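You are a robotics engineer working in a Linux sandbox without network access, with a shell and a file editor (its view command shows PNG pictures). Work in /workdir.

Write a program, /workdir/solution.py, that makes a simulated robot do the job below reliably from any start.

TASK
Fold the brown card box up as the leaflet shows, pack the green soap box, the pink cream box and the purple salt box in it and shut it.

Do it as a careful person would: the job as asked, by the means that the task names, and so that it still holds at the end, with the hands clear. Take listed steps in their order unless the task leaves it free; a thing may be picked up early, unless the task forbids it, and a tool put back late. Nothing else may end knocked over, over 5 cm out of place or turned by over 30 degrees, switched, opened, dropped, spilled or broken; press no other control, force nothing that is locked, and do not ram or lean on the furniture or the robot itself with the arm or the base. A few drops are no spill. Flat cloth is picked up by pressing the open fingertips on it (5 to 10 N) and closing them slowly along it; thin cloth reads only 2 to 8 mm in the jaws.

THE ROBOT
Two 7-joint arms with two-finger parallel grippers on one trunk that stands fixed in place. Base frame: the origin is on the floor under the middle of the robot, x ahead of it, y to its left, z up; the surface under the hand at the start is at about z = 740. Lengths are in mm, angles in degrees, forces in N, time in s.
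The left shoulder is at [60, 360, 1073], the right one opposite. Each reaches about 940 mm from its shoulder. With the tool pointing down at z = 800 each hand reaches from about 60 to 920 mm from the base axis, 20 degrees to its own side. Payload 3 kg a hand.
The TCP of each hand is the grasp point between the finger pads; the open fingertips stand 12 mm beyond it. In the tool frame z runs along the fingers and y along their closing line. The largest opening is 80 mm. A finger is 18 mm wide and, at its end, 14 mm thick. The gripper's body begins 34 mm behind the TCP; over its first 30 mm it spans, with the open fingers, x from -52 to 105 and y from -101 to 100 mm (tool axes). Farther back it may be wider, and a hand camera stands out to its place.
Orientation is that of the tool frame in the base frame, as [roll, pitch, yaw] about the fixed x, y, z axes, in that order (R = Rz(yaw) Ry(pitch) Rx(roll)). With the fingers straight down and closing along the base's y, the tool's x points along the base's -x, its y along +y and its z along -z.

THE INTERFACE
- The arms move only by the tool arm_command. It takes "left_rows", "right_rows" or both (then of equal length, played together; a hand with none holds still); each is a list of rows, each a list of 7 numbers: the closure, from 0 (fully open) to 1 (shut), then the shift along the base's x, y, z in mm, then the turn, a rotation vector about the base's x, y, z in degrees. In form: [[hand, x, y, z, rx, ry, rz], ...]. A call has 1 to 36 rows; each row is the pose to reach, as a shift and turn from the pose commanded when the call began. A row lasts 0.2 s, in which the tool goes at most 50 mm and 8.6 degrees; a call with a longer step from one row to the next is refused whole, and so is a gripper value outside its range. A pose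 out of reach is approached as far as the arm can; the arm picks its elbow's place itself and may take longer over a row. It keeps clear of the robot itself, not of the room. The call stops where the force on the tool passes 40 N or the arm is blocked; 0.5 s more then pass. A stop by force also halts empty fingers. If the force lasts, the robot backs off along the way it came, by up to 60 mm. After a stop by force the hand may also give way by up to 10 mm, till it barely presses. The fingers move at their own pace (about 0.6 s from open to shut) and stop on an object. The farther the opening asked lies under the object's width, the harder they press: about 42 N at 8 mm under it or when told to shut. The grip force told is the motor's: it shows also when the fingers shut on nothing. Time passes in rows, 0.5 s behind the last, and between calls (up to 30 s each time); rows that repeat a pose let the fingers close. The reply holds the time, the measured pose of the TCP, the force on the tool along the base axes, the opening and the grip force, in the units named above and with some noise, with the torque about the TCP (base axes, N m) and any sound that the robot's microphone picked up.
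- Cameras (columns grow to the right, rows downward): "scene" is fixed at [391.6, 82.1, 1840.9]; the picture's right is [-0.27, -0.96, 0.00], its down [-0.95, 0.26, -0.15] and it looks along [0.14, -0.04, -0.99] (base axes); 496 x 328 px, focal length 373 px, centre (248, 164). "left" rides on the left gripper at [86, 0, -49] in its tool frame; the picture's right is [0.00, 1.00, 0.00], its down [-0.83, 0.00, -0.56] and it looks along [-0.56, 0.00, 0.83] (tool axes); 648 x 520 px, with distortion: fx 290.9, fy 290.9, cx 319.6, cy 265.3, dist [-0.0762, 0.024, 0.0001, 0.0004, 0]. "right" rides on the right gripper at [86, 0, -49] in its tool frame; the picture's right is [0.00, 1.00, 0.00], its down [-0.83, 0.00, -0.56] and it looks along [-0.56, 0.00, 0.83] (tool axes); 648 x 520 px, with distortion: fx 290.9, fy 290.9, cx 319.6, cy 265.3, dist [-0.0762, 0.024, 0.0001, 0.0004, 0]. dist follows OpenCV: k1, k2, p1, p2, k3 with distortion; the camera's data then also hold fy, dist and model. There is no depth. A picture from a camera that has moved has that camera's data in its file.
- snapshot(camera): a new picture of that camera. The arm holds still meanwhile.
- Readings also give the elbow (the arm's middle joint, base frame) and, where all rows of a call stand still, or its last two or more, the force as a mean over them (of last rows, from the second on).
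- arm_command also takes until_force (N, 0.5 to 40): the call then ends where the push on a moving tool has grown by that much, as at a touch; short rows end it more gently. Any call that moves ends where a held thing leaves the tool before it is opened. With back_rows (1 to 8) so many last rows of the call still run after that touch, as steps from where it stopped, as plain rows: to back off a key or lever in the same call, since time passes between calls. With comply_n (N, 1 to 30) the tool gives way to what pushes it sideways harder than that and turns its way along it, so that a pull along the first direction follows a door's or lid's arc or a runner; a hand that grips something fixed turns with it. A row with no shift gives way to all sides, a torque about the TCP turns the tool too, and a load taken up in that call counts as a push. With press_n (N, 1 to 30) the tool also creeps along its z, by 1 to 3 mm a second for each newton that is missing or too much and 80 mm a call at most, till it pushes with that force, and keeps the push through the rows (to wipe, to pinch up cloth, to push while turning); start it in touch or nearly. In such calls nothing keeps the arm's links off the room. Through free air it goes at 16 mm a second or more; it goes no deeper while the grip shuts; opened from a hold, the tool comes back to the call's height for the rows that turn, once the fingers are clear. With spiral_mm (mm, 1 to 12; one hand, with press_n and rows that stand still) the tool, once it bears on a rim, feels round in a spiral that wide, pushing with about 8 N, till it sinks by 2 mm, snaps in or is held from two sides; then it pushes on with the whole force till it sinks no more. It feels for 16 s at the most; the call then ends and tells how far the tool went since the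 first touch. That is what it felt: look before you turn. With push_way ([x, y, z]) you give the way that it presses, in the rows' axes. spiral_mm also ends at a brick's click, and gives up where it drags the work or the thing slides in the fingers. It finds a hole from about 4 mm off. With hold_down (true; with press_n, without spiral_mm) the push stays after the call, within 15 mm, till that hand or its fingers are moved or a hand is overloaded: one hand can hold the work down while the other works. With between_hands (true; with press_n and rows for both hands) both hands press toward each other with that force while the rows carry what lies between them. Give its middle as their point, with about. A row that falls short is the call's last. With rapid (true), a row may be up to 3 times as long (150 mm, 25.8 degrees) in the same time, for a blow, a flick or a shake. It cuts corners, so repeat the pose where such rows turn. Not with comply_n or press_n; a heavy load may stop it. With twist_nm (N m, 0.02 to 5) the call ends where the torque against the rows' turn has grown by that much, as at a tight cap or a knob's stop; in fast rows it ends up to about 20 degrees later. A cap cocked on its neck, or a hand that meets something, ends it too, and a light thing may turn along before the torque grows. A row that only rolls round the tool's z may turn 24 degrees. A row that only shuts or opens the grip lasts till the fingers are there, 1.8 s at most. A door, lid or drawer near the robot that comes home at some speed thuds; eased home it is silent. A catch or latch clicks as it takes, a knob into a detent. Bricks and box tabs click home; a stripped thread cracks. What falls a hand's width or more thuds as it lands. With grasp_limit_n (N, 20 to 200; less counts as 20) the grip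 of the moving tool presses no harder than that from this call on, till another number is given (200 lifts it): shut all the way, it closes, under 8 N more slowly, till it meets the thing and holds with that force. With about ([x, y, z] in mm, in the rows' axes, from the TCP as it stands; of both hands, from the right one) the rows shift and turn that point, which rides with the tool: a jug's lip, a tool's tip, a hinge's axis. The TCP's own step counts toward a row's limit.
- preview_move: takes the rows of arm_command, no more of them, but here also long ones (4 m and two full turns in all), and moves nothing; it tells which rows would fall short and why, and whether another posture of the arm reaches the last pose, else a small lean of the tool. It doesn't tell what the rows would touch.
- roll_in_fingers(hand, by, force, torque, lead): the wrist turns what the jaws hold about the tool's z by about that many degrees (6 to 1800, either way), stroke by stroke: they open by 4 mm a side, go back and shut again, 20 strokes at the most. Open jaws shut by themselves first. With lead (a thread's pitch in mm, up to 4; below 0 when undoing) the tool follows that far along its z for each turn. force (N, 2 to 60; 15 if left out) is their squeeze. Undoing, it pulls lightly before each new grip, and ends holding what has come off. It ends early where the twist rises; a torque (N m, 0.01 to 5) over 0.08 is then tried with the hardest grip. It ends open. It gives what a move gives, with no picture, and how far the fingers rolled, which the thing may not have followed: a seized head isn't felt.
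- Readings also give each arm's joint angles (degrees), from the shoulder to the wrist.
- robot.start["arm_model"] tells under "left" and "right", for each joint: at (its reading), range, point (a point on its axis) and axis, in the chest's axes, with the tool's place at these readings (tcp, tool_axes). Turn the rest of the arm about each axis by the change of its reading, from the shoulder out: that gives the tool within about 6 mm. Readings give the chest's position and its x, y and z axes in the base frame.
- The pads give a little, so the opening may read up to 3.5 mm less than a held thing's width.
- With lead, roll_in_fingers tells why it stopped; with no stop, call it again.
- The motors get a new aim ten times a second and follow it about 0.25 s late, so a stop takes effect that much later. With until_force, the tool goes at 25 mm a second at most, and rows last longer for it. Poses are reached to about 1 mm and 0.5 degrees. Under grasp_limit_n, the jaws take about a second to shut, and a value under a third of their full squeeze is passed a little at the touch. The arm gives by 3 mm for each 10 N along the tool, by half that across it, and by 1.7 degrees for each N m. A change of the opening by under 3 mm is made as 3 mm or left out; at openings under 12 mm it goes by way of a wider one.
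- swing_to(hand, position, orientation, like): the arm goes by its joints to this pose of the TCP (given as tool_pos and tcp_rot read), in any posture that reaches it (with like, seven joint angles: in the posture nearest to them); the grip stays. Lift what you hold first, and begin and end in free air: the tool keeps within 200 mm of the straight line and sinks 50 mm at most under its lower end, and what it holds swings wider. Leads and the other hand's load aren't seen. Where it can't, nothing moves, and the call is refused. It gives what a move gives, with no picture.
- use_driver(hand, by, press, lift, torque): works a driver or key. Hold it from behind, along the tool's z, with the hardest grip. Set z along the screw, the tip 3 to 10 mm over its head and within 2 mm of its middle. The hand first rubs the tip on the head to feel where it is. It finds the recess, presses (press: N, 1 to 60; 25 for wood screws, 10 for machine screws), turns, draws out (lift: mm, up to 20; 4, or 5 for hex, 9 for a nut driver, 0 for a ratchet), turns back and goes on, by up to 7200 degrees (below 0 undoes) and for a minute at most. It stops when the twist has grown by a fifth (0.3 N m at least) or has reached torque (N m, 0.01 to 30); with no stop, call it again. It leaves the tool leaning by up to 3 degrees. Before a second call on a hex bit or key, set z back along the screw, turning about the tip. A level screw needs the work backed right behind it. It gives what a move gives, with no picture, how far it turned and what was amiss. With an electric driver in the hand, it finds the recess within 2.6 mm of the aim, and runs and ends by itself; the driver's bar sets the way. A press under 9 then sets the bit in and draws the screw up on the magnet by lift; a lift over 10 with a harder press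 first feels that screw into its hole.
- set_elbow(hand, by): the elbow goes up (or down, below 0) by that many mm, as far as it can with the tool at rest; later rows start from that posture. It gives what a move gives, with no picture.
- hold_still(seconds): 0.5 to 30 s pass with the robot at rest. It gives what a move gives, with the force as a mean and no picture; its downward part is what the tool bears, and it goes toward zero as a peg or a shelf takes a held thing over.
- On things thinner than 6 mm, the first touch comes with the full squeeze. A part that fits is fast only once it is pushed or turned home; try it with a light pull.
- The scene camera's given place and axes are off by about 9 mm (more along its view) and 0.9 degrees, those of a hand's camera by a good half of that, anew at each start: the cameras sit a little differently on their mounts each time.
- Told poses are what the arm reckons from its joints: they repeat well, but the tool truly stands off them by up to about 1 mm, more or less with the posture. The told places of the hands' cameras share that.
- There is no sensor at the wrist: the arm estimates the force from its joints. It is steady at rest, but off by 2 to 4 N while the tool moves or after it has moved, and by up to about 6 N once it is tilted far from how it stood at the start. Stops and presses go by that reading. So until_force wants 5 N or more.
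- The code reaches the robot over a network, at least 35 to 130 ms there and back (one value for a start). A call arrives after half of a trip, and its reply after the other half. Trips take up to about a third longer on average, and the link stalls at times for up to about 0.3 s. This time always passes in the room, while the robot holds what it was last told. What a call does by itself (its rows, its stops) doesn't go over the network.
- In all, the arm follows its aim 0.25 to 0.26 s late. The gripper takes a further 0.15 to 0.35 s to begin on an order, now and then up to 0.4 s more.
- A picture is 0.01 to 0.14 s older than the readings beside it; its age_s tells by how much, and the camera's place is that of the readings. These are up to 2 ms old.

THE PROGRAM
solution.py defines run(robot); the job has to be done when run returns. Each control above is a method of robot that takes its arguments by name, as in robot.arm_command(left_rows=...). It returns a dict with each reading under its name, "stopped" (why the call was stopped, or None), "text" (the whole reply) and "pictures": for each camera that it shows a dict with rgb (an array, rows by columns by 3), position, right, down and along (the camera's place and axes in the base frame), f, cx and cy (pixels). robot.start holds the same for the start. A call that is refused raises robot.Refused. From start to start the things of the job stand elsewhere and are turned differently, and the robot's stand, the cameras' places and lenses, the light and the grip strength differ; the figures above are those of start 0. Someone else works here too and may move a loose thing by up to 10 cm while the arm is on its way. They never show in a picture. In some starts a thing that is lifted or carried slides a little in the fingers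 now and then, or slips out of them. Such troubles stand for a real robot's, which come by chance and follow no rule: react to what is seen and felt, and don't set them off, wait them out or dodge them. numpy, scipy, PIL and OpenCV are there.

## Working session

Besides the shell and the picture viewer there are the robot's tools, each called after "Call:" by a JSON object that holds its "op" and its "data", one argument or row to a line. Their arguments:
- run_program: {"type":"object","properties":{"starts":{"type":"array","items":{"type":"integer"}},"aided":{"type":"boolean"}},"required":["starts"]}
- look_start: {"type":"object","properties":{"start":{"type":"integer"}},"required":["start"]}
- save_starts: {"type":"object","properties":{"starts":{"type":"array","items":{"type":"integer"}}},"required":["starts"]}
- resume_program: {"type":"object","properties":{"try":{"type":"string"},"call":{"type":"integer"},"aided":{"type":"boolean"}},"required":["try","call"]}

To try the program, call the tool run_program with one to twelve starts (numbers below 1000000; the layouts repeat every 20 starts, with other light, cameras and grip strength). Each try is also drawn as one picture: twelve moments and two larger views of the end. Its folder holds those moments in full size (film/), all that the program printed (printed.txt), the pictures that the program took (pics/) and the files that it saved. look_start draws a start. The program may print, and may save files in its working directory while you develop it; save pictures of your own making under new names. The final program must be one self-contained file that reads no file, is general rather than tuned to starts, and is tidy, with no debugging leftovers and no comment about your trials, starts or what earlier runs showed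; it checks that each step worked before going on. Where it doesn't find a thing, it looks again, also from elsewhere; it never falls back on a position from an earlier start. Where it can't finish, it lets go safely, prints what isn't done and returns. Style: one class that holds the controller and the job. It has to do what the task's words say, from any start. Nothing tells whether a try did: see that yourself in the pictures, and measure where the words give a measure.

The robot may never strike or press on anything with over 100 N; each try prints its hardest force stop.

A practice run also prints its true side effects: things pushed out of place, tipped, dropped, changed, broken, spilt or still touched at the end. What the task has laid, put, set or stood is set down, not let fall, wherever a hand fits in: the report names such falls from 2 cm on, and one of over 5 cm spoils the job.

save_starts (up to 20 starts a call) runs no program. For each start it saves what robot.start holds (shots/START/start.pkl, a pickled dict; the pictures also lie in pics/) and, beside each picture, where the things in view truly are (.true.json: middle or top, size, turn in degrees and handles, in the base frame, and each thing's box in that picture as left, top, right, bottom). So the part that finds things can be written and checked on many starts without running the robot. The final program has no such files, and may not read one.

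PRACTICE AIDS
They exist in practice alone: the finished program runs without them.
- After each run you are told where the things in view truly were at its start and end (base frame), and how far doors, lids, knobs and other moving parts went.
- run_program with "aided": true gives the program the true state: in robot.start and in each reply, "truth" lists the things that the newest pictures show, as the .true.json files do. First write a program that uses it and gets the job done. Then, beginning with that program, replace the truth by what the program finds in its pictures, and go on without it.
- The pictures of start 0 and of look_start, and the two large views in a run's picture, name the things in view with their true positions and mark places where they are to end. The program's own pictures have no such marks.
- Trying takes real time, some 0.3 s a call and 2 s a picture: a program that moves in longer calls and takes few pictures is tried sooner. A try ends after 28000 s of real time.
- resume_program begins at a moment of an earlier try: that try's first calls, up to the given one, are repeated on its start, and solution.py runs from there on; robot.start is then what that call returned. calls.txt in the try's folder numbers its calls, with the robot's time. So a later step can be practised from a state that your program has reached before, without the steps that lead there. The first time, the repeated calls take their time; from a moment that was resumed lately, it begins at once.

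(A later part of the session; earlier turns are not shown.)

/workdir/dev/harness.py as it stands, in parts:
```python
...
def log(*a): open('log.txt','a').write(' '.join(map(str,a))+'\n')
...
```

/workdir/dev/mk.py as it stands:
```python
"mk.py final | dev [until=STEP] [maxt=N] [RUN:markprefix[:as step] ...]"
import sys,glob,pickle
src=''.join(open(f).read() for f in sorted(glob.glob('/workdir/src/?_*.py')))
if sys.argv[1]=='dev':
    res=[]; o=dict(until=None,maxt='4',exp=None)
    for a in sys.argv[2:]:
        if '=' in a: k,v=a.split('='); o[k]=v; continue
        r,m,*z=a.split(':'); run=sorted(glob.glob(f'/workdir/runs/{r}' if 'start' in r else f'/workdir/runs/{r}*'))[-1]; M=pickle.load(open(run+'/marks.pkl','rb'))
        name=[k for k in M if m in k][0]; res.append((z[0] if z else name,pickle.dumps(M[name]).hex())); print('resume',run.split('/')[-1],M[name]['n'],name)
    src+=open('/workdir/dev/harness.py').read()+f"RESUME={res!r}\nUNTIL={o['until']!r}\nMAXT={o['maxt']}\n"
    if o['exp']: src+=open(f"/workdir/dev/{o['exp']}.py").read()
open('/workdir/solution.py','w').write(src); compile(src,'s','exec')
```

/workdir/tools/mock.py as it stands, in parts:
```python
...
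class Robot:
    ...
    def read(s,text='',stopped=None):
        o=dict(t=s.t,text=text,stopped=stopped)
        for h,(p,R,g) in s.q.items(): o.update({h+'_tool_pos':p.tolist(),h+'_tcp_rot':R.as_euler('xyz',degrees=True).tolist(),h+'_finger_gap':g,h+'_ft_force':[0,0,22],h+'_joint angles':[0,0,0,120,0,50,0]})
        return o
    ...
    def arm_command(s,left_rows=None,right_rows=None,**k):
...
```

Call:
{"op": "run_program", "data": {
  "starts": [356,351,359,357,358,354,355,371],
  "aided": true
}}

```text
start 356: the program ran to its end; ended at 559 s after 340 calls; force stops 0; side effects: none; picture: runs/073_start356/film.png
truly, at the start (base frame, mm): brown card box middle [443.0, 124.0, 741.0], turned 14.0 degrees; green soap box middle [340.0, -260.0, 751.0], turned 4.0 degrees; brown card box inside top [443.0, 125.0, 743.0], turned 14.0 degrees; pink cream box middle [629.0, -128.0, 751.0], turned -118.0 degrees; purple salt box middle [580.0, -277.0, 751.0], turned 16.0 degrees; leaflet middle [799.0, 112.0, 873.0], turned -88.0 degrees; brown card box right back ear middle [528.0, 265.0, 741.0], turned to 0.0 degrees (shut 90.0, open 0.0); brown card box right side middle [556.0, 151.0, 741.0], turned to -0.0 degrees (shut 90.0, open 0.0); brown card box right lid wing middle [488.0, 381.0, 741.0], turned to 0.0 degrees (shut 90.0, open 0.0); brown card box right front ear middle [583.0, 37.0, 741.0], turned to -0.0 degrees (shut 90.0, open 0.0); brown card box back wall middle [415.0, 241.0, 741.0], turned to -0.0 degrees (shut 90.0, open 0.0); brown card box lid middle [387.0, 353.0, 741.0], turned to 0.0 degrees (shut 90.0, open 0.0); brown card box front wall middle [472.0, 6.0, 741.0], turned to -0.0 degrees (shut 90.0, open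 0.0); brown card box inner wall middle [487.0, -56.0, 741.0], turned to -0.0 degrees (shut 90.0, open 0.0); brown card box wall top middle [480.0, -25.0, 741.0], turned to -0.0 degrees (shut 90.0, open 0.0); brown card box left back ear middle [303.0, 210.0, 741.0], turned to 0.0 degrees (shut 90.0, open 0.0)
truly, at the end (base frame, mm): brown card box wall top middle [559.0, -237.0, 800.0], turned to 86.8 degrees (shut 90.0, open 0.0); brown card box front wall middle [559.0, -240.0, 771.0], turned to 89.5 degrees (shut 90.0, open 0.0); brown card box inner wall middle [559.0, -233.0, 771.0], turned to 92.4 degrees (shut 90.0, open 0.0); brown card box left side middle [472.0, -149.0, 771.0], turned to 89.9 degrees (shut 90.0, open 0.0); brown card box left lid wing middle [480.0, -144.0, 774.0], turned to 99.1 degrees (shut 90.0, open 0.0); brown card box lid middle [559.0, -141.0, 797.0], turned to 93.9 degrees (shut 90.0, open 0.0)
truly, parts that move: brown card box right back ear turns from 90 (shut) to 0 (open) degrees: 0 at the start, -66 to 160.9 on the way, 89.5 at the end; brown card box right side turns from 90 (shut) to 0 (open) degrees: -0 at the start, -0 to 158 on the way, 90 at the end; brown card box right lid wing turns from 90 (shut) to 0 (open) degrees: 0 at the start, 0 to 166.1 on the way, 98.5 at the end; brown card box right front ear turns from 90 (shut) to 0 (open) degrees: -0 at the start, -68.5 to 150.4 on the way, 89.6 at the end; brown card box back wall turns from 90 (shut) to 0 (open) degrees: -0 at the start, -0.1 to 89.5 on the way, 88 at the end; brown card box lid turns from 90 (shut) to 0 (open) degrees: 0 at the start, -2.5 to 93.9 on the way, 93.9 at the end; brown card box front wall turns from 90 (shut) to 0 (open) degrees: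 -0 at the start, -0 to 90.6 on the way, 89.5 at the end; brown card box inner wall turns from 90 (shut) to 0 (open) degrees: -0 at the start, -1.1 to 109.9 on the way, 92.4 at the end
The box is folded, packed and shut.

start 351: the program ran to its end; ended at 536 s after 334 calls; force stops 0; side effects: none; picture: runs/073_start351/film.png
truly, at the start (base frame, mm): brown card box middle [508.0, 233.0, 741.0], turned 6.0 degrees; green soap box middle [409.0, -63.0, 751.0], turned -112.0 degrees; brown card box inside top [507.0, 235.0, 743.0], turned 6.0 degrees; pink cream box middle [529.0, -86.0, 751.0], turned 118.0 degrees; purple salt box middle [649.0, -87.0, 751.0], turned 112.0 degrees; leaflet middle [763.0, 292.0, 873.0], turned -82.0 degrees; brown card box right back ear middle [610.0, 363.0, 741.0], turned to 0.0 degrees (shut 90.0, open 0.0); brown card box right side middle [623.0, 246.0, 741.0], turned to -0.0 degrees (shut 90.0, open 0.0); brown card box back wall middle [495.0, 353.0, 741.0], turned to -0.0 degrees (shut 90.0, open 0.0); brown card box right lid wing middle [586.0, 483.0, 741.0], turned to 0.0 degrees (shut 90.0, open 0.0); brown card box right front ear middle [635.0, 129.0, 741.0], turned to -0.0 degrees (shut 90.0, open 0.0); brown card box lid middle [482.0, 468.0, 741.0], turned to 0.0 degrees (shut 90.0, open 0.0); brown card box front wall middle [521.0, 113.0, 741.0], turned to -0.0 degrees (shut 90.0, open 0.0); brown card box left back ear middle [380.0, 338.0, 741.0], turned to 0.0 degrees (shut 90.0, open 0.0); brown card box inner wall middle [527.0, 49.0, 741.0], turned to -0.0 degrees (shut 90.0, open 0.0); brown card box left side middle [393.0, 221.0, 741.0], turned to 0.0 degrees (shut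 90.0, open 0.0)
truly, at the end (base frame, mm): brown card box wall top middle [562.0, -236.0, 800.0], turned to 87.2 degrees (shut 90.0, open 0.0); brown card box front wall middle [562.0, -240.0, 771.0], turned to 89.5 degrees (shut 90.0, open 0.0); brown card box inner wall middle [562.0, -232.0, 771.0], turned to 92.1 degrees (shut 90.0, open 0.0); small drawer middle [402.0, -800.0, 759.0], turned -90.0 degrees; leaflet middle [763.0, 292.0, 873.0], turned -82.0 degrees; brown card box left side middle [476.0, -147.0, 771.0], turned to 89.7 degrees (shut 90.0, open 0.0); brown card box left lid wing middle [484.0, -143.0, 774.0], turned to 98.6 degrees (shut 90.0, open 0.0); stepped wall panel middle [571.0, -792.0, 789.0], turned -90.0 degrees; brown card box lid middle [563.0, -141.0, 797.0], turned to 93.9 degrees (shut 90.0, open 0.0)
truly, parts that move: brown card box right back ear turns from 90 (shut) to 0 (open) degrees: 0 at the start, -67.3 to 159.3 on the way, 89.5 at the end; brown card box right side turns from 90 (shut) to 0 (open) degrees: -0 at the start, -0 to 158 on the way, 90.1 at the end; brown card box back wall turns from 90 (shut) to 0 (open) degrees: -0 at the start, -0.1 to 89 on the way, 88 at the end; brown card box right lid wing turns from 90 (shut) to 0 (open) degrees: 0 at the start, 0 to 166.9 on the way, 99 at the end; brown card box right front ear turns from 90 (shut) to 0 (open) degrees: -0 at the start, -68.5 to 150 on the way, 89.6 at the end; brown card box lid turns from 90 (shut) to 0 (open) degrees: 0 at the start, -2.4 to 93.9 on the way, 93.9 at the end; brown card box front wall turns from 90 (shut) to 0 (open) degrees: -0 at the start, -0 to 90.6 on the way, 89.5 at the end; brown card box left back ear turns from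 90 (shut) to 0 (open) degrees: 0 at the start, -64.4 to 159.2 on the way, 89.5 at the end
The box is folded, packed and shut.

start 359: the program ran to its end; ended at 573 s after 342 calls; force stops 0; side effects: none; picture: runs/073_start359/film.png
truly, at the start (base frame, mm): brown card box middle [452.0, 136.0, 741.0], turned -2.0 degrees; green soap box middle [511.0, -344.0, 751.0], turned 150.0 degrees; brown card box inside top [453.0, 138.0, 743.0], turned -2.0 degrees; pink cream box middle [416.0, -308.0, 751.0], turned 109.0 degrees; purple salt box middle [530.0, -171.0, 751.0], turned -20.0 degrees; brown card box right side middle [568.0, 131.0, 741.0], turned to -0.0 degrees (shut 90.0, open 0.0); brown card box right front ear middle [563.0, 14.0, 741.0], turned to -0.0 degrees (shut 90.0, open 0.0); leaflet middle [791.0, 249.0, 873.0], turned -110.0 degrees; brown card box right back ear middle [573.0, 249.0, 741.0], turned to 0.0 degrees (shut 90.0, open 0.0); brown card box front wall middle [447.0, 15.0, 741.0], turned to -0.0 degrees (shut 90.0, open 0.0); brown card box wall top middle [446.0, -17.0, 741.0], turned to -0.0 degrees (shut 90.0, open 0.0); brown card box inner wall middle [445.0, -49.0, 741.0], turned to -0.0 degrees (shut 90.0, open 0.0); brown card box back wall middle [458.0, 257.0, 741.0], turned to -0.0 degrees (shut 90.0, open 0.0); brown card box left side middle [337.0, 141.0, 741.0], turned to -0.0 degrees (shut 90.0, open 0.0); brown card box right lid wing middle [567.0, 371.0, 741.0], turned to 0.0 degrees (shut 90.0, open 0.0); brown card box left front ear middle [332.0, 23.0, 741.0], turned to -0.0 degrees (shut 90.0, open 0.0)
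truly, at the end (base frame, mm): brown card box wall top middle [546.0, -235.0, 800.0], turned to 86.2 degrees (shut 90.0, open 0.0); brown card box front wall middle [546.0, -239.0, 771.0], turned to 89.5 degrees (shut 90.0, open 0.0); brown card box inner wall middle [546.0, -232.0, 771.0], turned to 93.1 degrees (shut 90.0, open 0.0); brown card box left side middle [452.0, -155.0, 771.0], turned to 89.8 degrees (shut 90.0, open 0.0); brown card box left lid wing middle [460.0, -150.0, 774.0], turned to 99.6 degrees (shut 90.0, open 0.0); brown card box lid middle [537.0, -140.0, 796.0], turned to 94.2 degrees (shut 90.0, open 0.0); leaflet middle [791.0, 249.0, 873.0], turned -110.0 degrees
truly, parts that move: brown card box right side turns from 90 (shut) to 0 (open) degrees: -0 at the start, -0 to 157.8 on the way, 90 at the end; brown card box right front ear turns from 90 (shut) to 0 (open) degrees: -0 at the start, -67.6 to 150.8 on the way, 89.6 at the end; brown card box right back ear turns from 90 (shut) to 0 (open) degrees: 0 at the start, -66.3 to 160.2 on the way, 89.5 at the end; brown card box front wall turns from 90 (shut) to 0 (open) degrees: -0 at the start, -0 to 90.5 on the way, 89.5 at the end; brown card box wall top turns from 90 (shut) to 0 (open) degrees: -0 at the start, -0 to 90.1 on the way, 86.2 at the end; brown card box inner wall turns from 90 (shut) to 0 (open) degrees: -0 at the start, -1.1 to 109.4 on the way, 93.1 at the end; brown card box back wall turns from 90 (shut) to 0 (open) degrees: -0 at the start, -0.2 to 89.9 on the way, 88 at the end; brown card box left side turns from 90 (shut) to 0 (open) degrees: -0 at the start, -0 to 156.1 on the way, 89.8 at the end
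The box is folded, packed and shut.

start 357: the program ran to its end; ended at 641 s after 403 calls; force stops 2, the hardest at 40 N; side effects: none; picture: runs/073_start357/film.png
truly, at the start (base frame, mm): brown card box middle [439.0, 46.0, 741.0], turned 21.0 degrees; green soap box middle [494.0, -261.0, 751.0], turned 26.0 degrees; brown card box inside top [439.0, 47.0, 743.0], turned 21.0 degrees; pink cream box middle [412.0, -391.0, 751.0], turned -136.0 degrees; purple salt box middle [605.0, -242.0, 751.0], turned -135.0 degrees; brown card box right side middle [547.0, 87.0, 741.0], turned to -0.0 degrees (shut 90.0, open 0.0); brown card box right front ear middle [589.0, -23.0, 741.0], turned to -0.0 degrees (shut 90.0, open 0.0); brown card box front wall middle [483.0, -67.0, 741.0], turned to -0.0 degrees (shut 90.0, open 0.0); brown card box wall top middle [494.0, -97.0, 741.0], turned to -0.0 degrees (shut 90.0, open 0.0); brown card box inner wall middle [506.0, -127.0, 741.0], turned to -0.0 degrees (shut 90.0, open 0.0); brown card box right back ear middle [505.0, 197.0, 741.0], turned to 0.0 degrees (shut 90.0, open 0.0); brown card box back wall middle [396.0, 158.0, 741.0], turned to -0.0 degrees (shut 90.0, open 0.0); brown card box left side middle [331.0, 4.0, 741.0], turned to 0.0 degrees (shut 90.0, open 0.0); brown card box left front ear middle [374.0, -106.0, 741.0], turned to -0.0 degrees (shut 90.0, open 0.0); brown card box left back ear middle [289.0, 114.0, 741.0], turned to 0.0 degrees (shut 90.0, open 0.0); leaflet middle [830.0, 179.0, 873.0], turned -96.0 degrees
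truly, at the end (base frame, mm): brown card box wall top middle [561.0, -236.0, 800.0], turned to 82.7 degrees (shut 90.0, open 0.0); brown card box front wall middle [561.0, -239.0, 771.0], turned to 89.6 degrees (shut 90.0, open 0.0); brown card box inner wall middle [561.0, -232.0, 772.0], turned to 96.6 degrees (shut 90.0, open 0.0); brown card box left side middle [474.0, -147.0, 771.0], turned to 90.0 degrees (shut 90.0, open 0.0); brown card box left lid wing middle [483.0, -143.0, 774.0], turned to 99.7 degrees (shut 90.0, open 0.0); brown card box lid middle [561.0, -140.0, 797.0], turned to 93.8 degrees (shut 90.0, open 0.0)
truly, parts that move: brown card box right side turns from 90 (shut) to 0 (open) degrees: -0 at the start, -0 to 157.9 on the way, 90.5 at the end; brown card box right front ear turns from 90 (shut) to 0 (open) degrees: -0 at the start, -68 to 151 on the way, 89.6 at the end; brown card box front wall turns from 90 (shut) to 0 (open) degrees: -0 at the start, -0 to 90.5 on the way, 89.6 at the end; brown card box wall top turns from 90 (shut) to 0 (open) degrees: -0 at the start, -0 to 98.7 on the way, 82.7 at the end; brown card box inner wall turns from 90 (shut) to 0 (open) degrees: -0 at the start, -1.1 to 115.1 on the way, 96.6 at the end; brown card box right back ear turns from 90 (shut) to 0 (open) degrees: 0 at the start, -66.4 to 157.5 on the way, 89.5 at the end; brown card box back wall turns from 90 (shut) to 0 (open) degrees: -0 at the start, -0.3 to 88 on the way, 88 at the end; brown card box left side turns from 90 (shut) to 0 (open) degrees: 0 at the start, 0 to 156.3 on the way, 90 at the end
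Trouble trying to roll the front wall in and lock it: a move was cut short (stopped in row 2 (left hand): the force on the tool passed its limit at 40 N (the readings are from after the stop); the commanded pose is now the measured one).
Trouble trying to roll the front wall in and lock it: the inner wall did not go down.
Trouble trying to fold the near wing: a move was cut short (stopped in row 10 (right hand): the force on the tool passed its limit at 40 N (the readings are from after the stop); the commanded pose is now the measured one).
The box is folded, packed and shut.

start 358: the program ran to its end; ended at 537 s after 341 calls; force stops 0; side effects: none; picture: runs/073_start358/film.png
truly, at the start (base frame, mm): brown card box middle [457.0, 196.0, 741.0], turned -26.0 degrees; green soap box middle [531.0, -219.0, 751.0], turned -66.0 degrees; brown card box inside top [458.0, 197.0, 743.0], turned -26.0 degrees; pink cream box middle [386.0, -238.0, 751.0], turned 144.0 degrees; purple salt box middle [345.0, -100.0, 751.0], turned -6.0 degrees; brown card box back wall middle [511.0, 304.0, 741.0], turned to -0.0 degrees (shut 90.0, open 0.0); brown card box right back ear middle [613.0, 250.0, 741.0], turned to 0.0 degrees (shut 90.0, open 0.0); brown card box right side middle [561.0, 145.0, 741.0], turned to -0.0 degrees (shut 90.0, open 0.0); brown card box left back ear middle [406.0, 353.0, 741.0], turned to 0.0 degrees (shut 90.0, open 0.0); brown card box lid middle [562.0, 408.0, 741.0], turned to 0.0 degrees (shut 90.0, open 0.0); brown card box left side middle [354.0, 247.0, 741.0], turned to -0.0 degrees (shut 90.0, open 0.0); brown card box right lid wing middle [658.0, 365.0, 741.0], turned to 0.0 degrees (shut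 90.0, open 0.0); brown card box front wall middle [404.0, 88.0, 741.0], turned to -0.0 degrees (shut 90.0, open 0.0); brown card box right front ear middle [509.0, 39.0, 741.0], turned to -0.0 degrees (shut 90.0, open 0.0); leaflet middle [824.0, 152.0, 873.0], turned -81.0 degrees; brown card box wall top middle [389.0, 59.0, 741.0], turned to -0.0 degrees (shut 90.0, open 0.0)
truly, at the end (base frame, mm): brown card box wall top middle [560.0, -232.0, 800.0], turned to 85.7 degrees (shut 90.0, open 0.0); brown card box front wall middle [560.0, -236.0, 771.0], turned to 89.5 degrees (shut 90.0, open 0.0); brown card box inner wall middle [560.0, -229.0, 771.0], turned to 93.5 degrees (shut 90.0, open 0.0); brown card box left side middle [473.0, -144.0, 771.0], turned to 89.7 degrees (shut 90.0, open 0.0); brown card box left lid wing middle [481.0, -140.0, 774.0], turned to 98.7 degrees (shut 90.0, open 0.0); brown card box lid middle [559.0, -137.0, 797.0], turned to 93.9 degrees (shut 90.0, open 0.0)
truly, parts that move: brown card box back wall turns from 90 (shut) to 0 (open) degrees: -0 at the start, -0.4 to 88.6 on the way, 88 at the end; brown card box right back ear turns from 90 (shut) to 0 (open) degrees: 0 at the start, -65.9 to 160 on the way, 89.5 at the end; brown card box right side turns from 90 (shut) to 0 (open) degrees: -0 at the start, -0 to 157.7 on the way, 90 at the end; brown card box left back ear turns from 90 (shut) to 0 (open) degrees: 0 at the start, -66.8 to 157.5 on the way, 89.5 at the end; brown card box lid turns from 90 (shut) to 0 (open) degrees: 0 at the start, -2.5 to 93.9 on the way, 93.9 at the end; brown card box left side turns from 90 (shut) to 0 (open) degrees: -0 at the start, -0 to 157.5 on the way, 89.7 at the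 end; brown card box right lid wing turns from 90 (shut) to 0 (open) degrees: 0 at the start, 0 to 165.9 on the way, 98.3 at the end; brown card box front wall turns from 90 (shut) to 0 (open) degrees: -0 at the start, -0 to 90.6 on the way, 89.5 at the end
The box is folded, packed and shut.

start 354: the program ran to its end; ended at 540 s after 350 calls; force stops 0; side effects: none; picture: runs/073_start354/film.png
truly, at the start (base frame, mm): brown card box middle [499.0, 87.0, 741.0], turned -3.0 degrees; green soap box middle [698.0, -211.0, 751.0], turned -20.0 degrees; brown card box inside top [500.0, 89.0, 743.0], turned -3.0 degrees; pink cream box middle [575.0, -285.0, 751.0], turned 168.0 degrees; purple salt box middle [501.0, -198.0, 751.0], turned 55.0 degrees; leaflet middle [814.0, 191.0, 873.0], turned -82.0 degrees; brown card box right back ear middle [620.0, 199.0, 741.0], turned to 0.0 degrees (shut 90.0, open 0.0); brown card box right side middle [615.0, 82.0, 741.0], turned to -0.0 degrees (shut 90.0, open 0.0); brown card box back wall middle [505.0, 208.0, 741.0], turned to -0.0 degrees (shut 90.0, open 0.0); brown card box right lid wing middle [615.0, 322.0, 741.0], turned to 0.0 degrees (shut 90.0, open 0.0); brown card box right front ear middle [609.0, -36.0, 741.0], turned to -0.0 degrees (shut 90.0, open 0.0); brown card box lid middle [510.0, 323.0, 741.0], turned to 0.0 degrees (shut 90.0, open 0.0); brown card box front wall middle [494.0, -34.0, 741.0], turned to -0.0 degrees (shut 90.0, open 0.0); brown card box wall top middle [492.0, -66.0, 741.0], turned to -0.0 degrees (shut 90.0, open 0.0); brown card box left back ear middle [390.0, 210.0, 741.0], turned to 0.0 degrees (shut 90.0, open 0.0); brown card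 box left side middle [384.0, 92.0, 741.0], turned to 0.0 degrees (shut 90.0, open 0.0)
truly, at the end (base frame, mm): brown card box wall top middle [559.0, -234.0, 800.0], turned to 86.0 degrees (shut 90.0, open 0.0); brown card box front wall middle [559.0, -238.0, 771.0], turned to 89.5 degrees (shut 90.0, open 0.0); brown card box inner wall middle [559.0, -231.0, 771.0], turned to 93.3 degrees (shut 90.0, open 0.0); brown card box left side middle [471.0, -147.0, 771.0], turned to 90.0 degrees (shut 90.0, open 0.0); brown card box left lid wing middle [479.0, -143.0, 774.0], turned to 99.2 degrees (shut 90.0, open 0.0); brown card box lid middle [558.0, -139.0, 797.0], turned to 93.9 degrees (shut 90.0, open 0.0)
truly, parts that move: brown card box right back ear turns from 90 (shut) to 0 (open) degrees: 0 at the start, -65.3 to 160.2 on the way, 89.5 at the end; brown card box right side turns from 90 (shut) to 0 (open) degrees: -0 at the start, -0 to 157.7 on the way, 89.9 at the end; brown card box back wall turns from 90 (shut) to 0 (open) degrees: -0 at the start, -0.1 to 88.8 on the way, 88 at the end; brown card box right lid wing turns from 90 (shut) to 0 (open) degrees: 0 at the start, 0 to 165.9 on the way, 98.2 at the end; brown card box right front ear turns from 90 (shut) to 0 (open) degrees: -0 at the start, -67.5 to 151.6 on the way, 89.6 at the end; brown card box lid turns from 90 (shut) to 0 (open) degrees: 0 at the start, -2.5 to 93.9 on the way, 93.9 at the end; brown card box front wall turns from 90 (shut) to 0 (open) degrees: -0 at the start, -0 to 90.6 on the way, 89.5 at the end; brown card box wall top turns from 90 (shut) to 0 (open) degrees: -0 at the start, -0 to 92.6 on the way, 86 at the end
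The box is folded, packed and shut.

start 355: the program ran to its end; ended at 586 s after 360 calls; force stops 2, the hardest at 40 N; side effects: none; picture: runs/073_start355/film.png
truly, at the start (base frame, mm): brown card box middle [584.0, 67.0, 741.0], turned 1.0 degrees; green soap box middle [480.0, -239.0, 751.0], turned 173.0 degrees; brown card box inside top [584.0, 69.0, 743.0], turned 1.0 degrees; pink cream box middle [620.0, -201.0, 751.0], turned 9.0 degrees; purple salt box middle [636.0, -338.0, 751.0], turned -67.0 degrees; brown card box left side middle [468.0, 65.0, 741.0], turned to 0.0 degrees (shut 90.0, open 0.0); brown card box back wall middle [582.0, 188.0, 741.0], turned to -0.0 degrees (shut 90.0, open 0.0); brown card box left back ear middle [466.0, 183.0, 741.0], turned to 0.0 degrees (shut 90.0, open 0.0); brown card box front wall middle [586.0, -54.0, 741.0], turned to -0.0 degrees (shut 90.0, open 0.0); brown card box right side middle [700.0, 69.0, 741.0], turned to -0.0 degrees (shut 90.0, open 0.0); brown card box left front ear middle [471.0, -53.0, 741.0], turned to -0.0 degrees (shut 90.0, open 0.0); brown card box right back ear middle [697.0, 187.0, 741.0], turned to 0.0 degrees (shut 90.0, open 0.0); brown card box wall top middle [587.0, -86.0, 741.0], turned to -0.0 degrees (shut 90.0, open 0.0); brown card box lid middle [580.0, 303.0, 741.0], turned to 0.0 degrees (shut 90.0, open 0.0); brown card box left lid wing middle [475.0, 305.0, 741.0], turned to 0.0 degrees (shut 90.0, open 0.0); brown card box inner wall middle [587.0, -118.0, 741.0], turned to -0.0 degrees (shut 90.0, open 0.0)
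truly, at the end (base frame, mm): brown card box wall top middle [562.0, -234.0, 800.0], turned to 84.2 degrees (shut 90.0, open 0.0); brown card box front wall middle [562.0, -237.0, 771.0], turned to 89.5 degrees (shut 90.0, open 0.0); brown card box inner wall middle [562.0, -230.0, 772.0], turned to 95.1 degrees (shut 90.0, open 0.0); brown card box left side middle [474.0, -146.0, 771.0], turned to 89.7 degrees (shut 90.0, open 0.0); brown card box left lid wing middle [482.0, -142.0, 774.0], turned to 98.4 degrees (shut 90.0, open 0.0); brown card box lid middle [561.0, -139.0, 797.0], turned to 93.8 degrees (shut 90.0, open 0.0)
truly, parts that move: brown card box left side turns from 90 (shut) to 0 (open) degrees: 0 at the start, 0 to 157.9 on the way, 89.7 at the end; brown card box back wall turns from 90 (shut) to 0 (open) degrees: -0 at the start, -0.4 to 88.4 on the way, 88 at the end; brown card box left back ear turns from 90 (shut) to 0 (open) degrees: 0 at the start, -68 to 159.9 on the way, 89.5 at the end; brown card box front wall turns from 90 (shut) to 0 (open) degrees: -0 at the start, -0 to 90.6 on the way, 89.5 at the end; brown card box right side turns from 90 (shut) to 0 (open) degrees: -0 at the start, -0 to 157.6 on the way, 90 at the end; brown card box left front ear turns from 90 (shut) to 0 (open) degrees: -0 at the start, -68.1 to 150.7 on the way, 89.6 at the end; brown card box right back ear turns from 90 (shut) to 0 (open) degrees: 0 at the start, -65.6 to 158.3 on the way, 89.5 at the end; brown card box wall top turns from 90 (shut) to 0 (open) degrees: -0 at the start, -0 to 93.6 on the way, 84.2 at the end
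Trouble trying to raise the first side: a move was cut short (stopped in row 10 (left hand): the force on the tool passed its limit at 40 N (the readings are from after the stop); the commanded pose is now the measured one).
Trouble trying to bring the lid within reach: a move was cut short (stopped in row 3 (right hand): the force on the tool passed its limit at 40 N (the readings are from after the stop); the commanded pose is now the measured one).
The box is folded, packed and shut.

start 371: the program ran to its end; ended at 552 s after 334 calls; force stops 0; side effects: none; picture: runs/073_start371/film.png
truly, at the start (base frame, mm): brown card box middle [508.0, 233.0, 741.0], turned 6.0 degrees; green soap box middle [409.0, -63.0, 751.0], turned -112.0 degrees; brown card box inside top [507.0, 235.0, 743.0], turned 6.0 degrees; pink cream box middle [529.0, -86.0, 751.0], turned 118.0 degrees; purple salt box middle [649.0, -87.0, 751.0], turned 112.0 degrees; brown card box left back ear middle [380.0, 338.0, 741.0], turned to 0.0 degrees (shut 90.0, open 0.0); brown card box back wall middle [495.0, 354.0, 741.0], turned to -0.0 degrees (shut 90.0, open 0.0); brown card box left side middle [393.0, 221.0, 741.0], turned to 0.0 degrees (shut 90.0, open 0.0); brown card box left lid wing middle [377.0, 461.0, 741.0], turned to 0.0 degrees (shut 90.0, open 0.0); brown card box lid middle [482.0, 468.0, 741.0], turned to 0.0 degrees (shut 90.0, open 0.0); brown card box right back ear middle [610.0, 363.0, 741.0], turned to 0.0 degrees (shut 90.0, open 0.0); brown card box right side middle [623.0, 246.0, 741.0], turned to -0.0 degrees (shut 90.0, open 0.0); brown card box left front ear middle [405.0, 104.0, 741.0], turned to -0.0 degrees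 (shut 90.0, open 0.0); brown card box front wall middle [521.0, 113.0, 741.0], turned to -0.0 degrees (shut 90.0, open 0.0); brown card box right lid wing middle [586.0, 483.0, 741.0], turned to 0.0 degrees (shut 90.0, open 0.0); leaflet middle [763.0, 292.0, 873.0], turned -82.0 degrees
truly, at the end (base frame, mm): brown card box wall top middle [561.0, -237.0, 800.0], turned to 86.6 degrees (shut 90.0, open 0.0); brown card box front wall middle [561.0, -240.0, 771.0], turned to 89.5 degrees (shut 90.0, open 0.0); brown card box inner wall middle [561.0, -233.0, 771.0], turned to 92.6 degrees (shut 90.0, open 0.0); brown card box left side middle [474.0, -149.0, 771.0], turned to 89.5 degrees (shut 90.0, open 0.0); leaflet middle [763.0, 292.0, 873.0], turned -82.0 degrees; brown card box left lid wing middle [482.0, -145.0, 775.0], turned to 99.0 degrees (shut 90.0, open 0.0); stepped wall panel middle [571.0, -792.0, 789.0], turned -90.0 degrees; brown card box lid middle [561.0, -142.0, 798.0], turned to 93.2 degrees (shut 90.0, open 0.0)
truly, parts that move: brown card box left back ear turns from 90 (shut) to 0 (open) degrees: 0 at the start, -68 to 157.8 on the way, 89.5 at the end; brown card box back wall turns from 90 (shut) to 0 (open) degrees: -0 at the start, -0.3 to 89 on the way, 87.9 at the end; brown card box left side turns from 90 (shut) to 0 (open) degrees: 0 at the start, 0 to 157.9 on the way, 89.5 at the end; brown card box left lid wing turns from 90 (shut) to 0 (open) degrees: 0 at the start, 0 to 167 on the way, 99 at the end; brown card box lid turns from 90 (shut) to 0 (open) degrees: 0 at the start, -2.6 to 93.2 on the way, 93.2 at the end; brown card box right back ear turns from 90 (shut) to 0 (open) degrees: 0 at the start, -67.9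 to 156 on the way, 89.5 at the end; brown card box right side turns from 90 (shut) to 0 (open) degrees: -0 at the start, -0 to 158.1 on the way, 89.7 at the end; brown card box left front ear turns from 90 (shut) to 0 (open) degrees: -0 at the start, -68.1 to 150.5 on the way, 89.6 at the end
The box is folded, packed and shut.
```

```bash
cd /workdir && python dev/mk.py final && python - <<'E'
import glob,re,json,numpy as np
n=sorted(glob.glob('runs/*'))[-1][5:8]
for r in sorted(glob.glob(f'runs/{n}_start*')):
    L=open(r+'/log.txt').read().split('\n'); i=[k for k,l in enumerate(L) if l.startswith('--- shut')]
    if not i: print(r,'no shut'); continue
    i=i[0]; n0=int(L[i].split('call ')[1][:-1]); J=np.array([l for n,l,rt in map(json.loads,open(r+'/joints.txt')) if n>n0])
    box=[l.split()[3] for l in L[i:] if 'LOCATE moved' in l][0]
    print(r[-7:],box,'J5max %.0f J6min %.0f'%(np.abs(J[:,4]).max(),J[:,5].min()),[l for l in L if l.startswith('END')],[l[:110] for l in L if 'TROUBLE' in l])
E
```

```text
tart351 561.8,-139.0,0.0 J5max 35 J6min 9 ['END sN=90 sF=90 feN=90 feF=90 beN=90 beF=90 front=90 top=87 inner=92 back=88 lid=94 wN=99 wF=99 flap=86'] []
tart354 558.3,-137.4,0.2 J5max 52 J6min 12 ['END sN=90 sF=90 feN=90 feF=90 beN=90 beF=90 front=90 top=86 inner=93 back=88 lid=94 wN=99 wF=98 flap=86'] []
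tart355 560.5,-138.0,0.1 J5max 35 J6min 8 ['END sN=90 sF=90 feN=90 feF=90 beN=90 beF=90 front=90 top=84 inner=95 back=88 lid=94 wN=98 wF=99 flap=86'] ['   TROUBLE a move was cut short (stopped in row 10 (left hand): the force on the tool passed its limit at 40 N', '   TROUBLE a move was cut short (stopped in row 3 (right hand): the force on the tool passed its limit at 40 N']
tart356 559.0,-138.7,-0.3 J5max 46 J6min 11 ['END sN=90 sF=90 feN=90 feF=90 beN=90 beF=90 front=90 top=87 inner=92 back=88 lid=94 wN=99 wF=98 flap=86'] []
tart357 560.2,-138.6,-0.2 J5max 16 J6min 6 ['END sN=90 sF=90 feN=90 feF=90 beN=90 beF=90 front=90 top=83 inner=97 back=88 lid=94 wN=100 wF=99 flap=86'] ['   TROUBLE a move was cut short (stopped in row 2 (left hand): the force on the tool passed its limit at 40 N ', '   TROUBLE the inner wall did not go down', '   TROUBLE a move was cut short (stopped in row 10 (right hand): the force on the tool passed its limit at 40 ']
tart358 560.2,-138.8,-0.5 J5max 52 J6min 13 ['END sN=90 sF=90 feN=90 feF=90 beN=90 beF=90 front=90 top=86 inner=94 back=88 lid=94 wN=99 wF=98 flap=86'] []
tart359 536.0,-139.8,4.5 J5max 38 J6min -1 ['END sN=90 sF=90 feN=90 feF=90 beN=90 beF=90 front=90 top=86 inner=93 back=88 lid=94 wN=100 wF=99 flap=86'] []
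tart371 561.4,-139.9,0.1 J5max 34 J6min 8 ['END sN=90 sF=90 feN=90 feF=90 beN=90 beF=90 front=90 top=87 inner=93 back=88 lid=93 wN=99 wF=99 flap=87'] []
```

```bash
cd /workdir && for s in 355 357; do echo "=== $s"; grep -B5 -A3 "passed its limit at\|passed its l" runs/073_start$s/log.txt | grep -v TROUBLE | sed 's/(the readings.*//; s/the force on the tool passed its limit/LIMIT/; s/ \(green\|pink\|purple\|leaflet\)@[^ ]*//g' | cut -c1-200; done
```

```text
=== 355
25 [31] peel:770 L 1.9,85.1,3.7 F2,-1,24 g80.0 R -132.6,-72.7,44.4 F-9,-3,2 g0.0 brown@588,67,741,2,0 sN=47 
26 [32] peel:771 L 1.9,85.1,3.7 F1,-1,24 g80.0 R -164.5,-72.0,35.7 F1,2,0 g0.0 sN=19 
27 [33] press:683 L 2.0,85.1,3.8 F-0,-2,21 g80.0 
28 [34] fold_up:790 L -0.0,85.1,3.8 F-0,-2,21 g80.0 R -154.8,-71.7,5.6 F0,0,-2 g0.0 
29 [38] fold_up:794 L -0.0,85.1,3.8 F-0,-2,21 g80.0 R -79.4,-72.0,43.8 F-4,2,-0 g0.0 sN=116 
30 [40] fold_up:795 R -57.2,-71.3,30.6 F-1,1,7 g0.0 brown@591,68,741,3,0 feN=-19 beN=-19 sN=143 stopped in row 10 (left hand): LIMIT at 40 N 
31 [42] lift_off:637 R -59.1,-71.4,51.9 F0,3,-0 g0.0 brown@602,70,741,6,0 feN=-6 sN=114 beN=-6 
32 [43] lift_off:638 R -58.4,-72.3,126.7 F1,1,-1 g0.0 sN=74 
33 [44] lift_off:636 L 0.2,85.3,4.3 F-1,-0,3 g80.0 
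--
254 [411] locate:486 snap left
   LOCATE moved 5.3 510.0,-17.6,-21.9 err -1.4,1.2,0.1 wN 100/99 0.2s
--- bring the lid within reach (call 254)
   PLAN [ 524. -140.    5.] slack 36
255 [413] lift_off:636 R -0.2,163.2,3.4 F4,1,21 g75.3 
256 [414] lift_off:637 R -2.2,162.5,3.8 F-1,2,1 g75.6 stopped in row 3 (right hand): LIMIT at 40 N 
257 [415] lift_off:637 L -4.9,341.2,175.2 F-0,1,0 g79.6 
258 [416] lift_off:638 L -4.9,341.2,175.0 F-0,1,0 g79.6 
259 [417] lift_off:637 R -2.1,162.1,28.8 F-1,1,-2 g75.7 
=== 357
106 [160] roll_front:874 L -0.3,83.9,3.8 F-2,1,20 g79.8 R -0.2,-122.6,52.2 F2,-3,1 g39.8 top=9 front=90 inner=2 feF=90 feN=90 sF=86 
107 [163] roll_front:876 L -0.3,83.9,3.8 F-2,1,19 g79.8 
108 [164] roll_front:878 L -0.4,83.7,3.8 F-2,2,20 g79.8 R -0.5,-166.4,78.0 F3,2,-2 g42.6 front=62 feN=86 feF=86 
109 [167] roll_front:879 L -0.4,83.7,3.8 F-2,1,19 g79.8 R 0.1,-84.3,64.9 F1,-4,3 g42.8 top=46 inner=13 front=90 feF=92 feN=93 
110 [168] roll_front:881 L -0.4,83.7,3.8 F-2,1,20 g79.8 R -0.0,-81.9,51.9 F1,0,4 g43.4 top=75 front=88 
111 [169] tuck_inner_wall:895 L -0.9,83.9,4.3 F-1,-0,-2 g80.1 inner=9 stopped in row 2 (left hand): LIMIT at 40 N 
112 [171] fold_front:938 R 0.1,-81.8,52.0 F2,-1,1 g80.1 brown@438,132,741,-6,0 top=60 front=90 inner=5 feF=90 feN=91 sN=87 
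113 [172] lift_off:637 L -1.0,84.7,29.4 F-0,-0,-3 g80.1 
114 [173] lift_off:638 L -1.0,84.1,130.3 F0,-2,-3 g80.1 
115 [174] lift_off:637 R -0.6,-82.3,76.3 F3,1,-2 g80.1 brown@443,176,741,-6,0 top=43 inner=2 front=66 feF=87 feN=87 
--
260 [423] peel:759 L -150.4,287.7,9.7 F-1,-2,1 g0.0 R 0.8,161.5,2.7 F1,-3,17 g75.6 
261 [424] peel:760 L -150.8,288.0,3.8 F-0,1,0 g0.0 TOUCH
262 [425] peel:763 L -150.8,288.0,3.7 F-0,1,0 g0.0 
263 [426] press:683 R 0.7,161.4,2.8 F3,-0,16 g75.6 
264 [427] press:683 R 0.7,161.4,2.7 F3,-1,23 g75.6 
265 [430] peel:770 L -129.7,288.9,30.8 F-1,-1,-2 g0.0 brown@488,-21,741,-21,0 wN=2 stopped in row 10 (right hand): LIMIT at 40 N 
266 [431] lift_off:637 L -130.4,289.1,56.0 F-2,-0,-2 g0.0 
267 [432] lift_off:638 L -130.6,289.0,129.9 F-1,-1,-2 g0.0 
268 [433] lift_off:636 R 3.1,161.1,3.3 F3,-0,1 g75.6 
```

```bash
cd /workdir && cp solution.py dev/final_v2.py && cat > solution.py <<'E'
def run(robot):
    def show(tag, r):
        print(tag, r["t"], r["right_tool_pos"], r["right_ft_force"], r["right_wrist_torque"], r["right_finger_gap"], r["right_grip_force"], (r["stopped"] or "")[:70])
    show("start", robot.start)
    for k in range(9):
        show(k, robot.arm_command(right_rows=[[0.05, 0, 0, 2.5, 0, 0, 0]]))
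E
```

```text
(no output)
```

Call:
{"op": "resume_program", "data": {
  "try": "073_start355",
  "call": 255
}}

```text
start 355: the program ran to its end; ended at 420 s after 9 calls; force stops 1, the hardest at 40 N; side effects: none; picture: runs/074_start355/film.png
truly, at the start (base frame, mm): brown card box middle [584.0, 67.0, 741.0], turned 1.0 degrees; green soap box middle [480.0, -239.0, 751.0], turned 173.0 degrees; brown card box inside top [584.0, 69.0, 743.0], turned 1.0 degrees; pink cream box middle [620.0, -201.0, 751.0], turned 9.0 degrees; purple salt box middle [636.0, -338.0, 751.0], turned -67.0 degrees; brown card box left side middle [468.0, 65.0, 741.0], turned to 0.0 degrees (shut 90.0, open 0.0); brown card box back wall middle [582.0, 188.0, 741.0], turned to -0.0 degrees (shut 90.0, open 0.0); brown card box left back ear middle [466.0, 183.0, 741.0], turned to 0.0 degrees (shut 90.0, open 0.0); brown card box front wall middle [586.0, -54.0, 741.0], turned to -0.0 degrees (shut 90.0, open 0.0); brown card box right side middle [700.0, 69.0, 741.0], turned to -0.0 degrees (shut 90.0, open 0.0); brown card box left front ear middle [471.0, -53.0, 741.0], turned to -0.0 degrees (shut 90.0, open 0.0); brown card box right back ear middle [697.0, 187.0, 741.0], turned to 0.0 degrees (shut 90.0, open 0.0); brown card box wall top middle [587.0, -86.0, 741.0], turned to -0.0 degrees (shut 90.0, open 0.0); brown card box lid middle [580.0, 303.0, 741.0], turned to 0.0 degrees (shut 90.0, open 0.0); brown card box left lid wing middle [475.0, 305.0, 741.0], turned to 0.0 degrees (shut 90.0, open 0.0); brown card box inner wall middle [587.0, -118.0, 741.0], turned to -0.0 degrees (shut 90.0, open 0.0)
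truly, at the end (base frame, mm): brown card box middle [509.0, -21.0, 741.0], turned -21.0 degrees; green soap box middle [488.0, 23.0, 754.0], turned -111.0 degrees; brown card box inside top [509.0, -19.0, 743.0], turned -21.0 degrees; pink cream box middle [503.0, -56.0, 754.0], turned -21.0 degrees; purple salt box middle [547.0, 1.0, 754.0], turned -21.0 degrees; brown card box back wall middle [553.0, 92.0, 742.0], turned to 0.1 degrees (shut 90.0, open 0.0); brown card box lid middle [594.0, 200.0, 742.0], turned to -0.2 degrees (shut 90.0, open 0.0); brown card box left back ear middle [488.0, 83.0, 771.0], turned to 89.1 degrees (shut 90.0, open 0.0); brown card box right back ear middle [594.0, 42.0, 770.0], turned to 89.1 degrees (shut 90.0, open 0.0); brown card box left lid wing middle [522.0, 232.0, 764.0], turned to 98.8 degrees (shut 90.0, open 0.0); brown card box right lid wing middle [693.0, 165.0, 742.0], turned to 0.3 degrees (shut 90.0, open 0.0); brown card box lid flap middle [634.0, 303.0, 742.0], turned to 0.1 degrees (shut 90.0, open 0.0); brown card box left side middle [428.0, 11.0, 771.0], turned to 89.8 degrees (shut 90.0, open 0.0); brown card box right side middle [590.0, -52.0, 771.0], turned to 90.1 degrees (shut 90.0, open 0.0); leaflet middle [875.0, 302.0, 873.0], turned -96.0 degrees; brown card box inner wall middle [478.0, -99.0, 771.0], turned to 93.7 degrees (shut 90.0, open 0.0)
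truly, parts that move: brown card box left side turns from 90 (shut) to 0 (open) degrees: 0 at the start, 0 to 157.9 on the way, 89.8 at the end; brown card box back wall turns from 90 (shut) to 0 (open) degrees: -0 at the start, -0.4 to 88.4 on the way, 0.1 at the end; brown card box left back ear turns from 90 (shut) to 0 (open) degrees: 0 at the start, -68 to 159.9 on the way, 89.1 at the end; brown card box front wall turns from 90 (shut) to 0 (open) degrees: -0 at the start, -0 to 90.6 on the way, 89.5 at the end; brown card box right side turns from 90 (shut) to 0 (open) degrees: -0 at the start, -0 to 157.6 on the way, 90.1 at the end; brown card box left front ear turns from 90 (shut) to 0 (open) degrees: -0 at the start, -68.1 to 150.7 on the way, 89.6 at the end; brown card box right back ear turns from 90 (shut) to 0 (open) degrees: 0 at the start, -65.6 to 158.3 on the way, 89.1 at the end; brown card box wall top turns from 90 (shut) to 0 (open) degrees: -0 at the start, -0 to 93.6 on the way, 85.6 at the end
start 412.6 [570.4, 133.2, 755.2] [3.9, -0.9, 21.2] [-0.31, 0.33, -0.18] 75.3 0.0 
0 413.5 [570.4, 133.2, 755.3] [5.8, 0.8, 15.7] [-0.25, 0.24, -0.16] 75.3 0.0 
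1 414.3 [569.4, 133.2, 755.5] [5.4, 0.9, 12.2] [-0.2, 0.19, -0.06] 75.3 0.1 
2 415.1 [567.9, 133.2, 755.6] [4.4, 1.8, 7.8] [-0.12, 0.29, 0.08] 75.3 0.0 
3 415.9 [567.6, 133.0, 755.7] [3.1, 2.2, 5.2] [-0.09, 0.19, 0.12] 75.3 0.0 
4 416.8 [565.6, 132.3, 755.8] [1.8, 2.2, 2.6] [-0.06, 0.21, 0.1] 75.7 0.2 
5 417.6 [565.4, 132.0, 757.7] [0.5, 0.4, -0.4] [0.05, 0.19, 0.08] 75.7 0.0 
6 418.4 [565.2, 131.9, 759.9] [0.6, 1.5, -0.7] [-0.1, 0.05, 0.08] 75.7 0.0 
7 419.2 [565.2, 131.9, 762.3] [0.2, 1.3, -1.4] [-0.08, 0.0, 0.08] 75.7 0.2 
8 420.1 [565.2, 131.8, 764.9] [0.4, 1.8, -2.1] [-0.06, 0.02, -0.14] 75.7 0.1
```

```bash
cd /workdir && cp dev/final_v2.py solution.py
```

```text
(no output)
```

```bash
cd /workdir && python dev/mk.py final && cmp solution.py dev/final_v2.py && echo same && awk 'length>120' solution.py | wc -l && grep -n -i "truth\|open(\|pickle\|start [0-9]\|trial\|debug" solution.py; python -m pyflakes solution.py 2>&1 | head; diff dev/final_v1.py solution.py | grep -c '^[<>]'
```

```text
same
0
python3.13: No module named pyflakes
68
```

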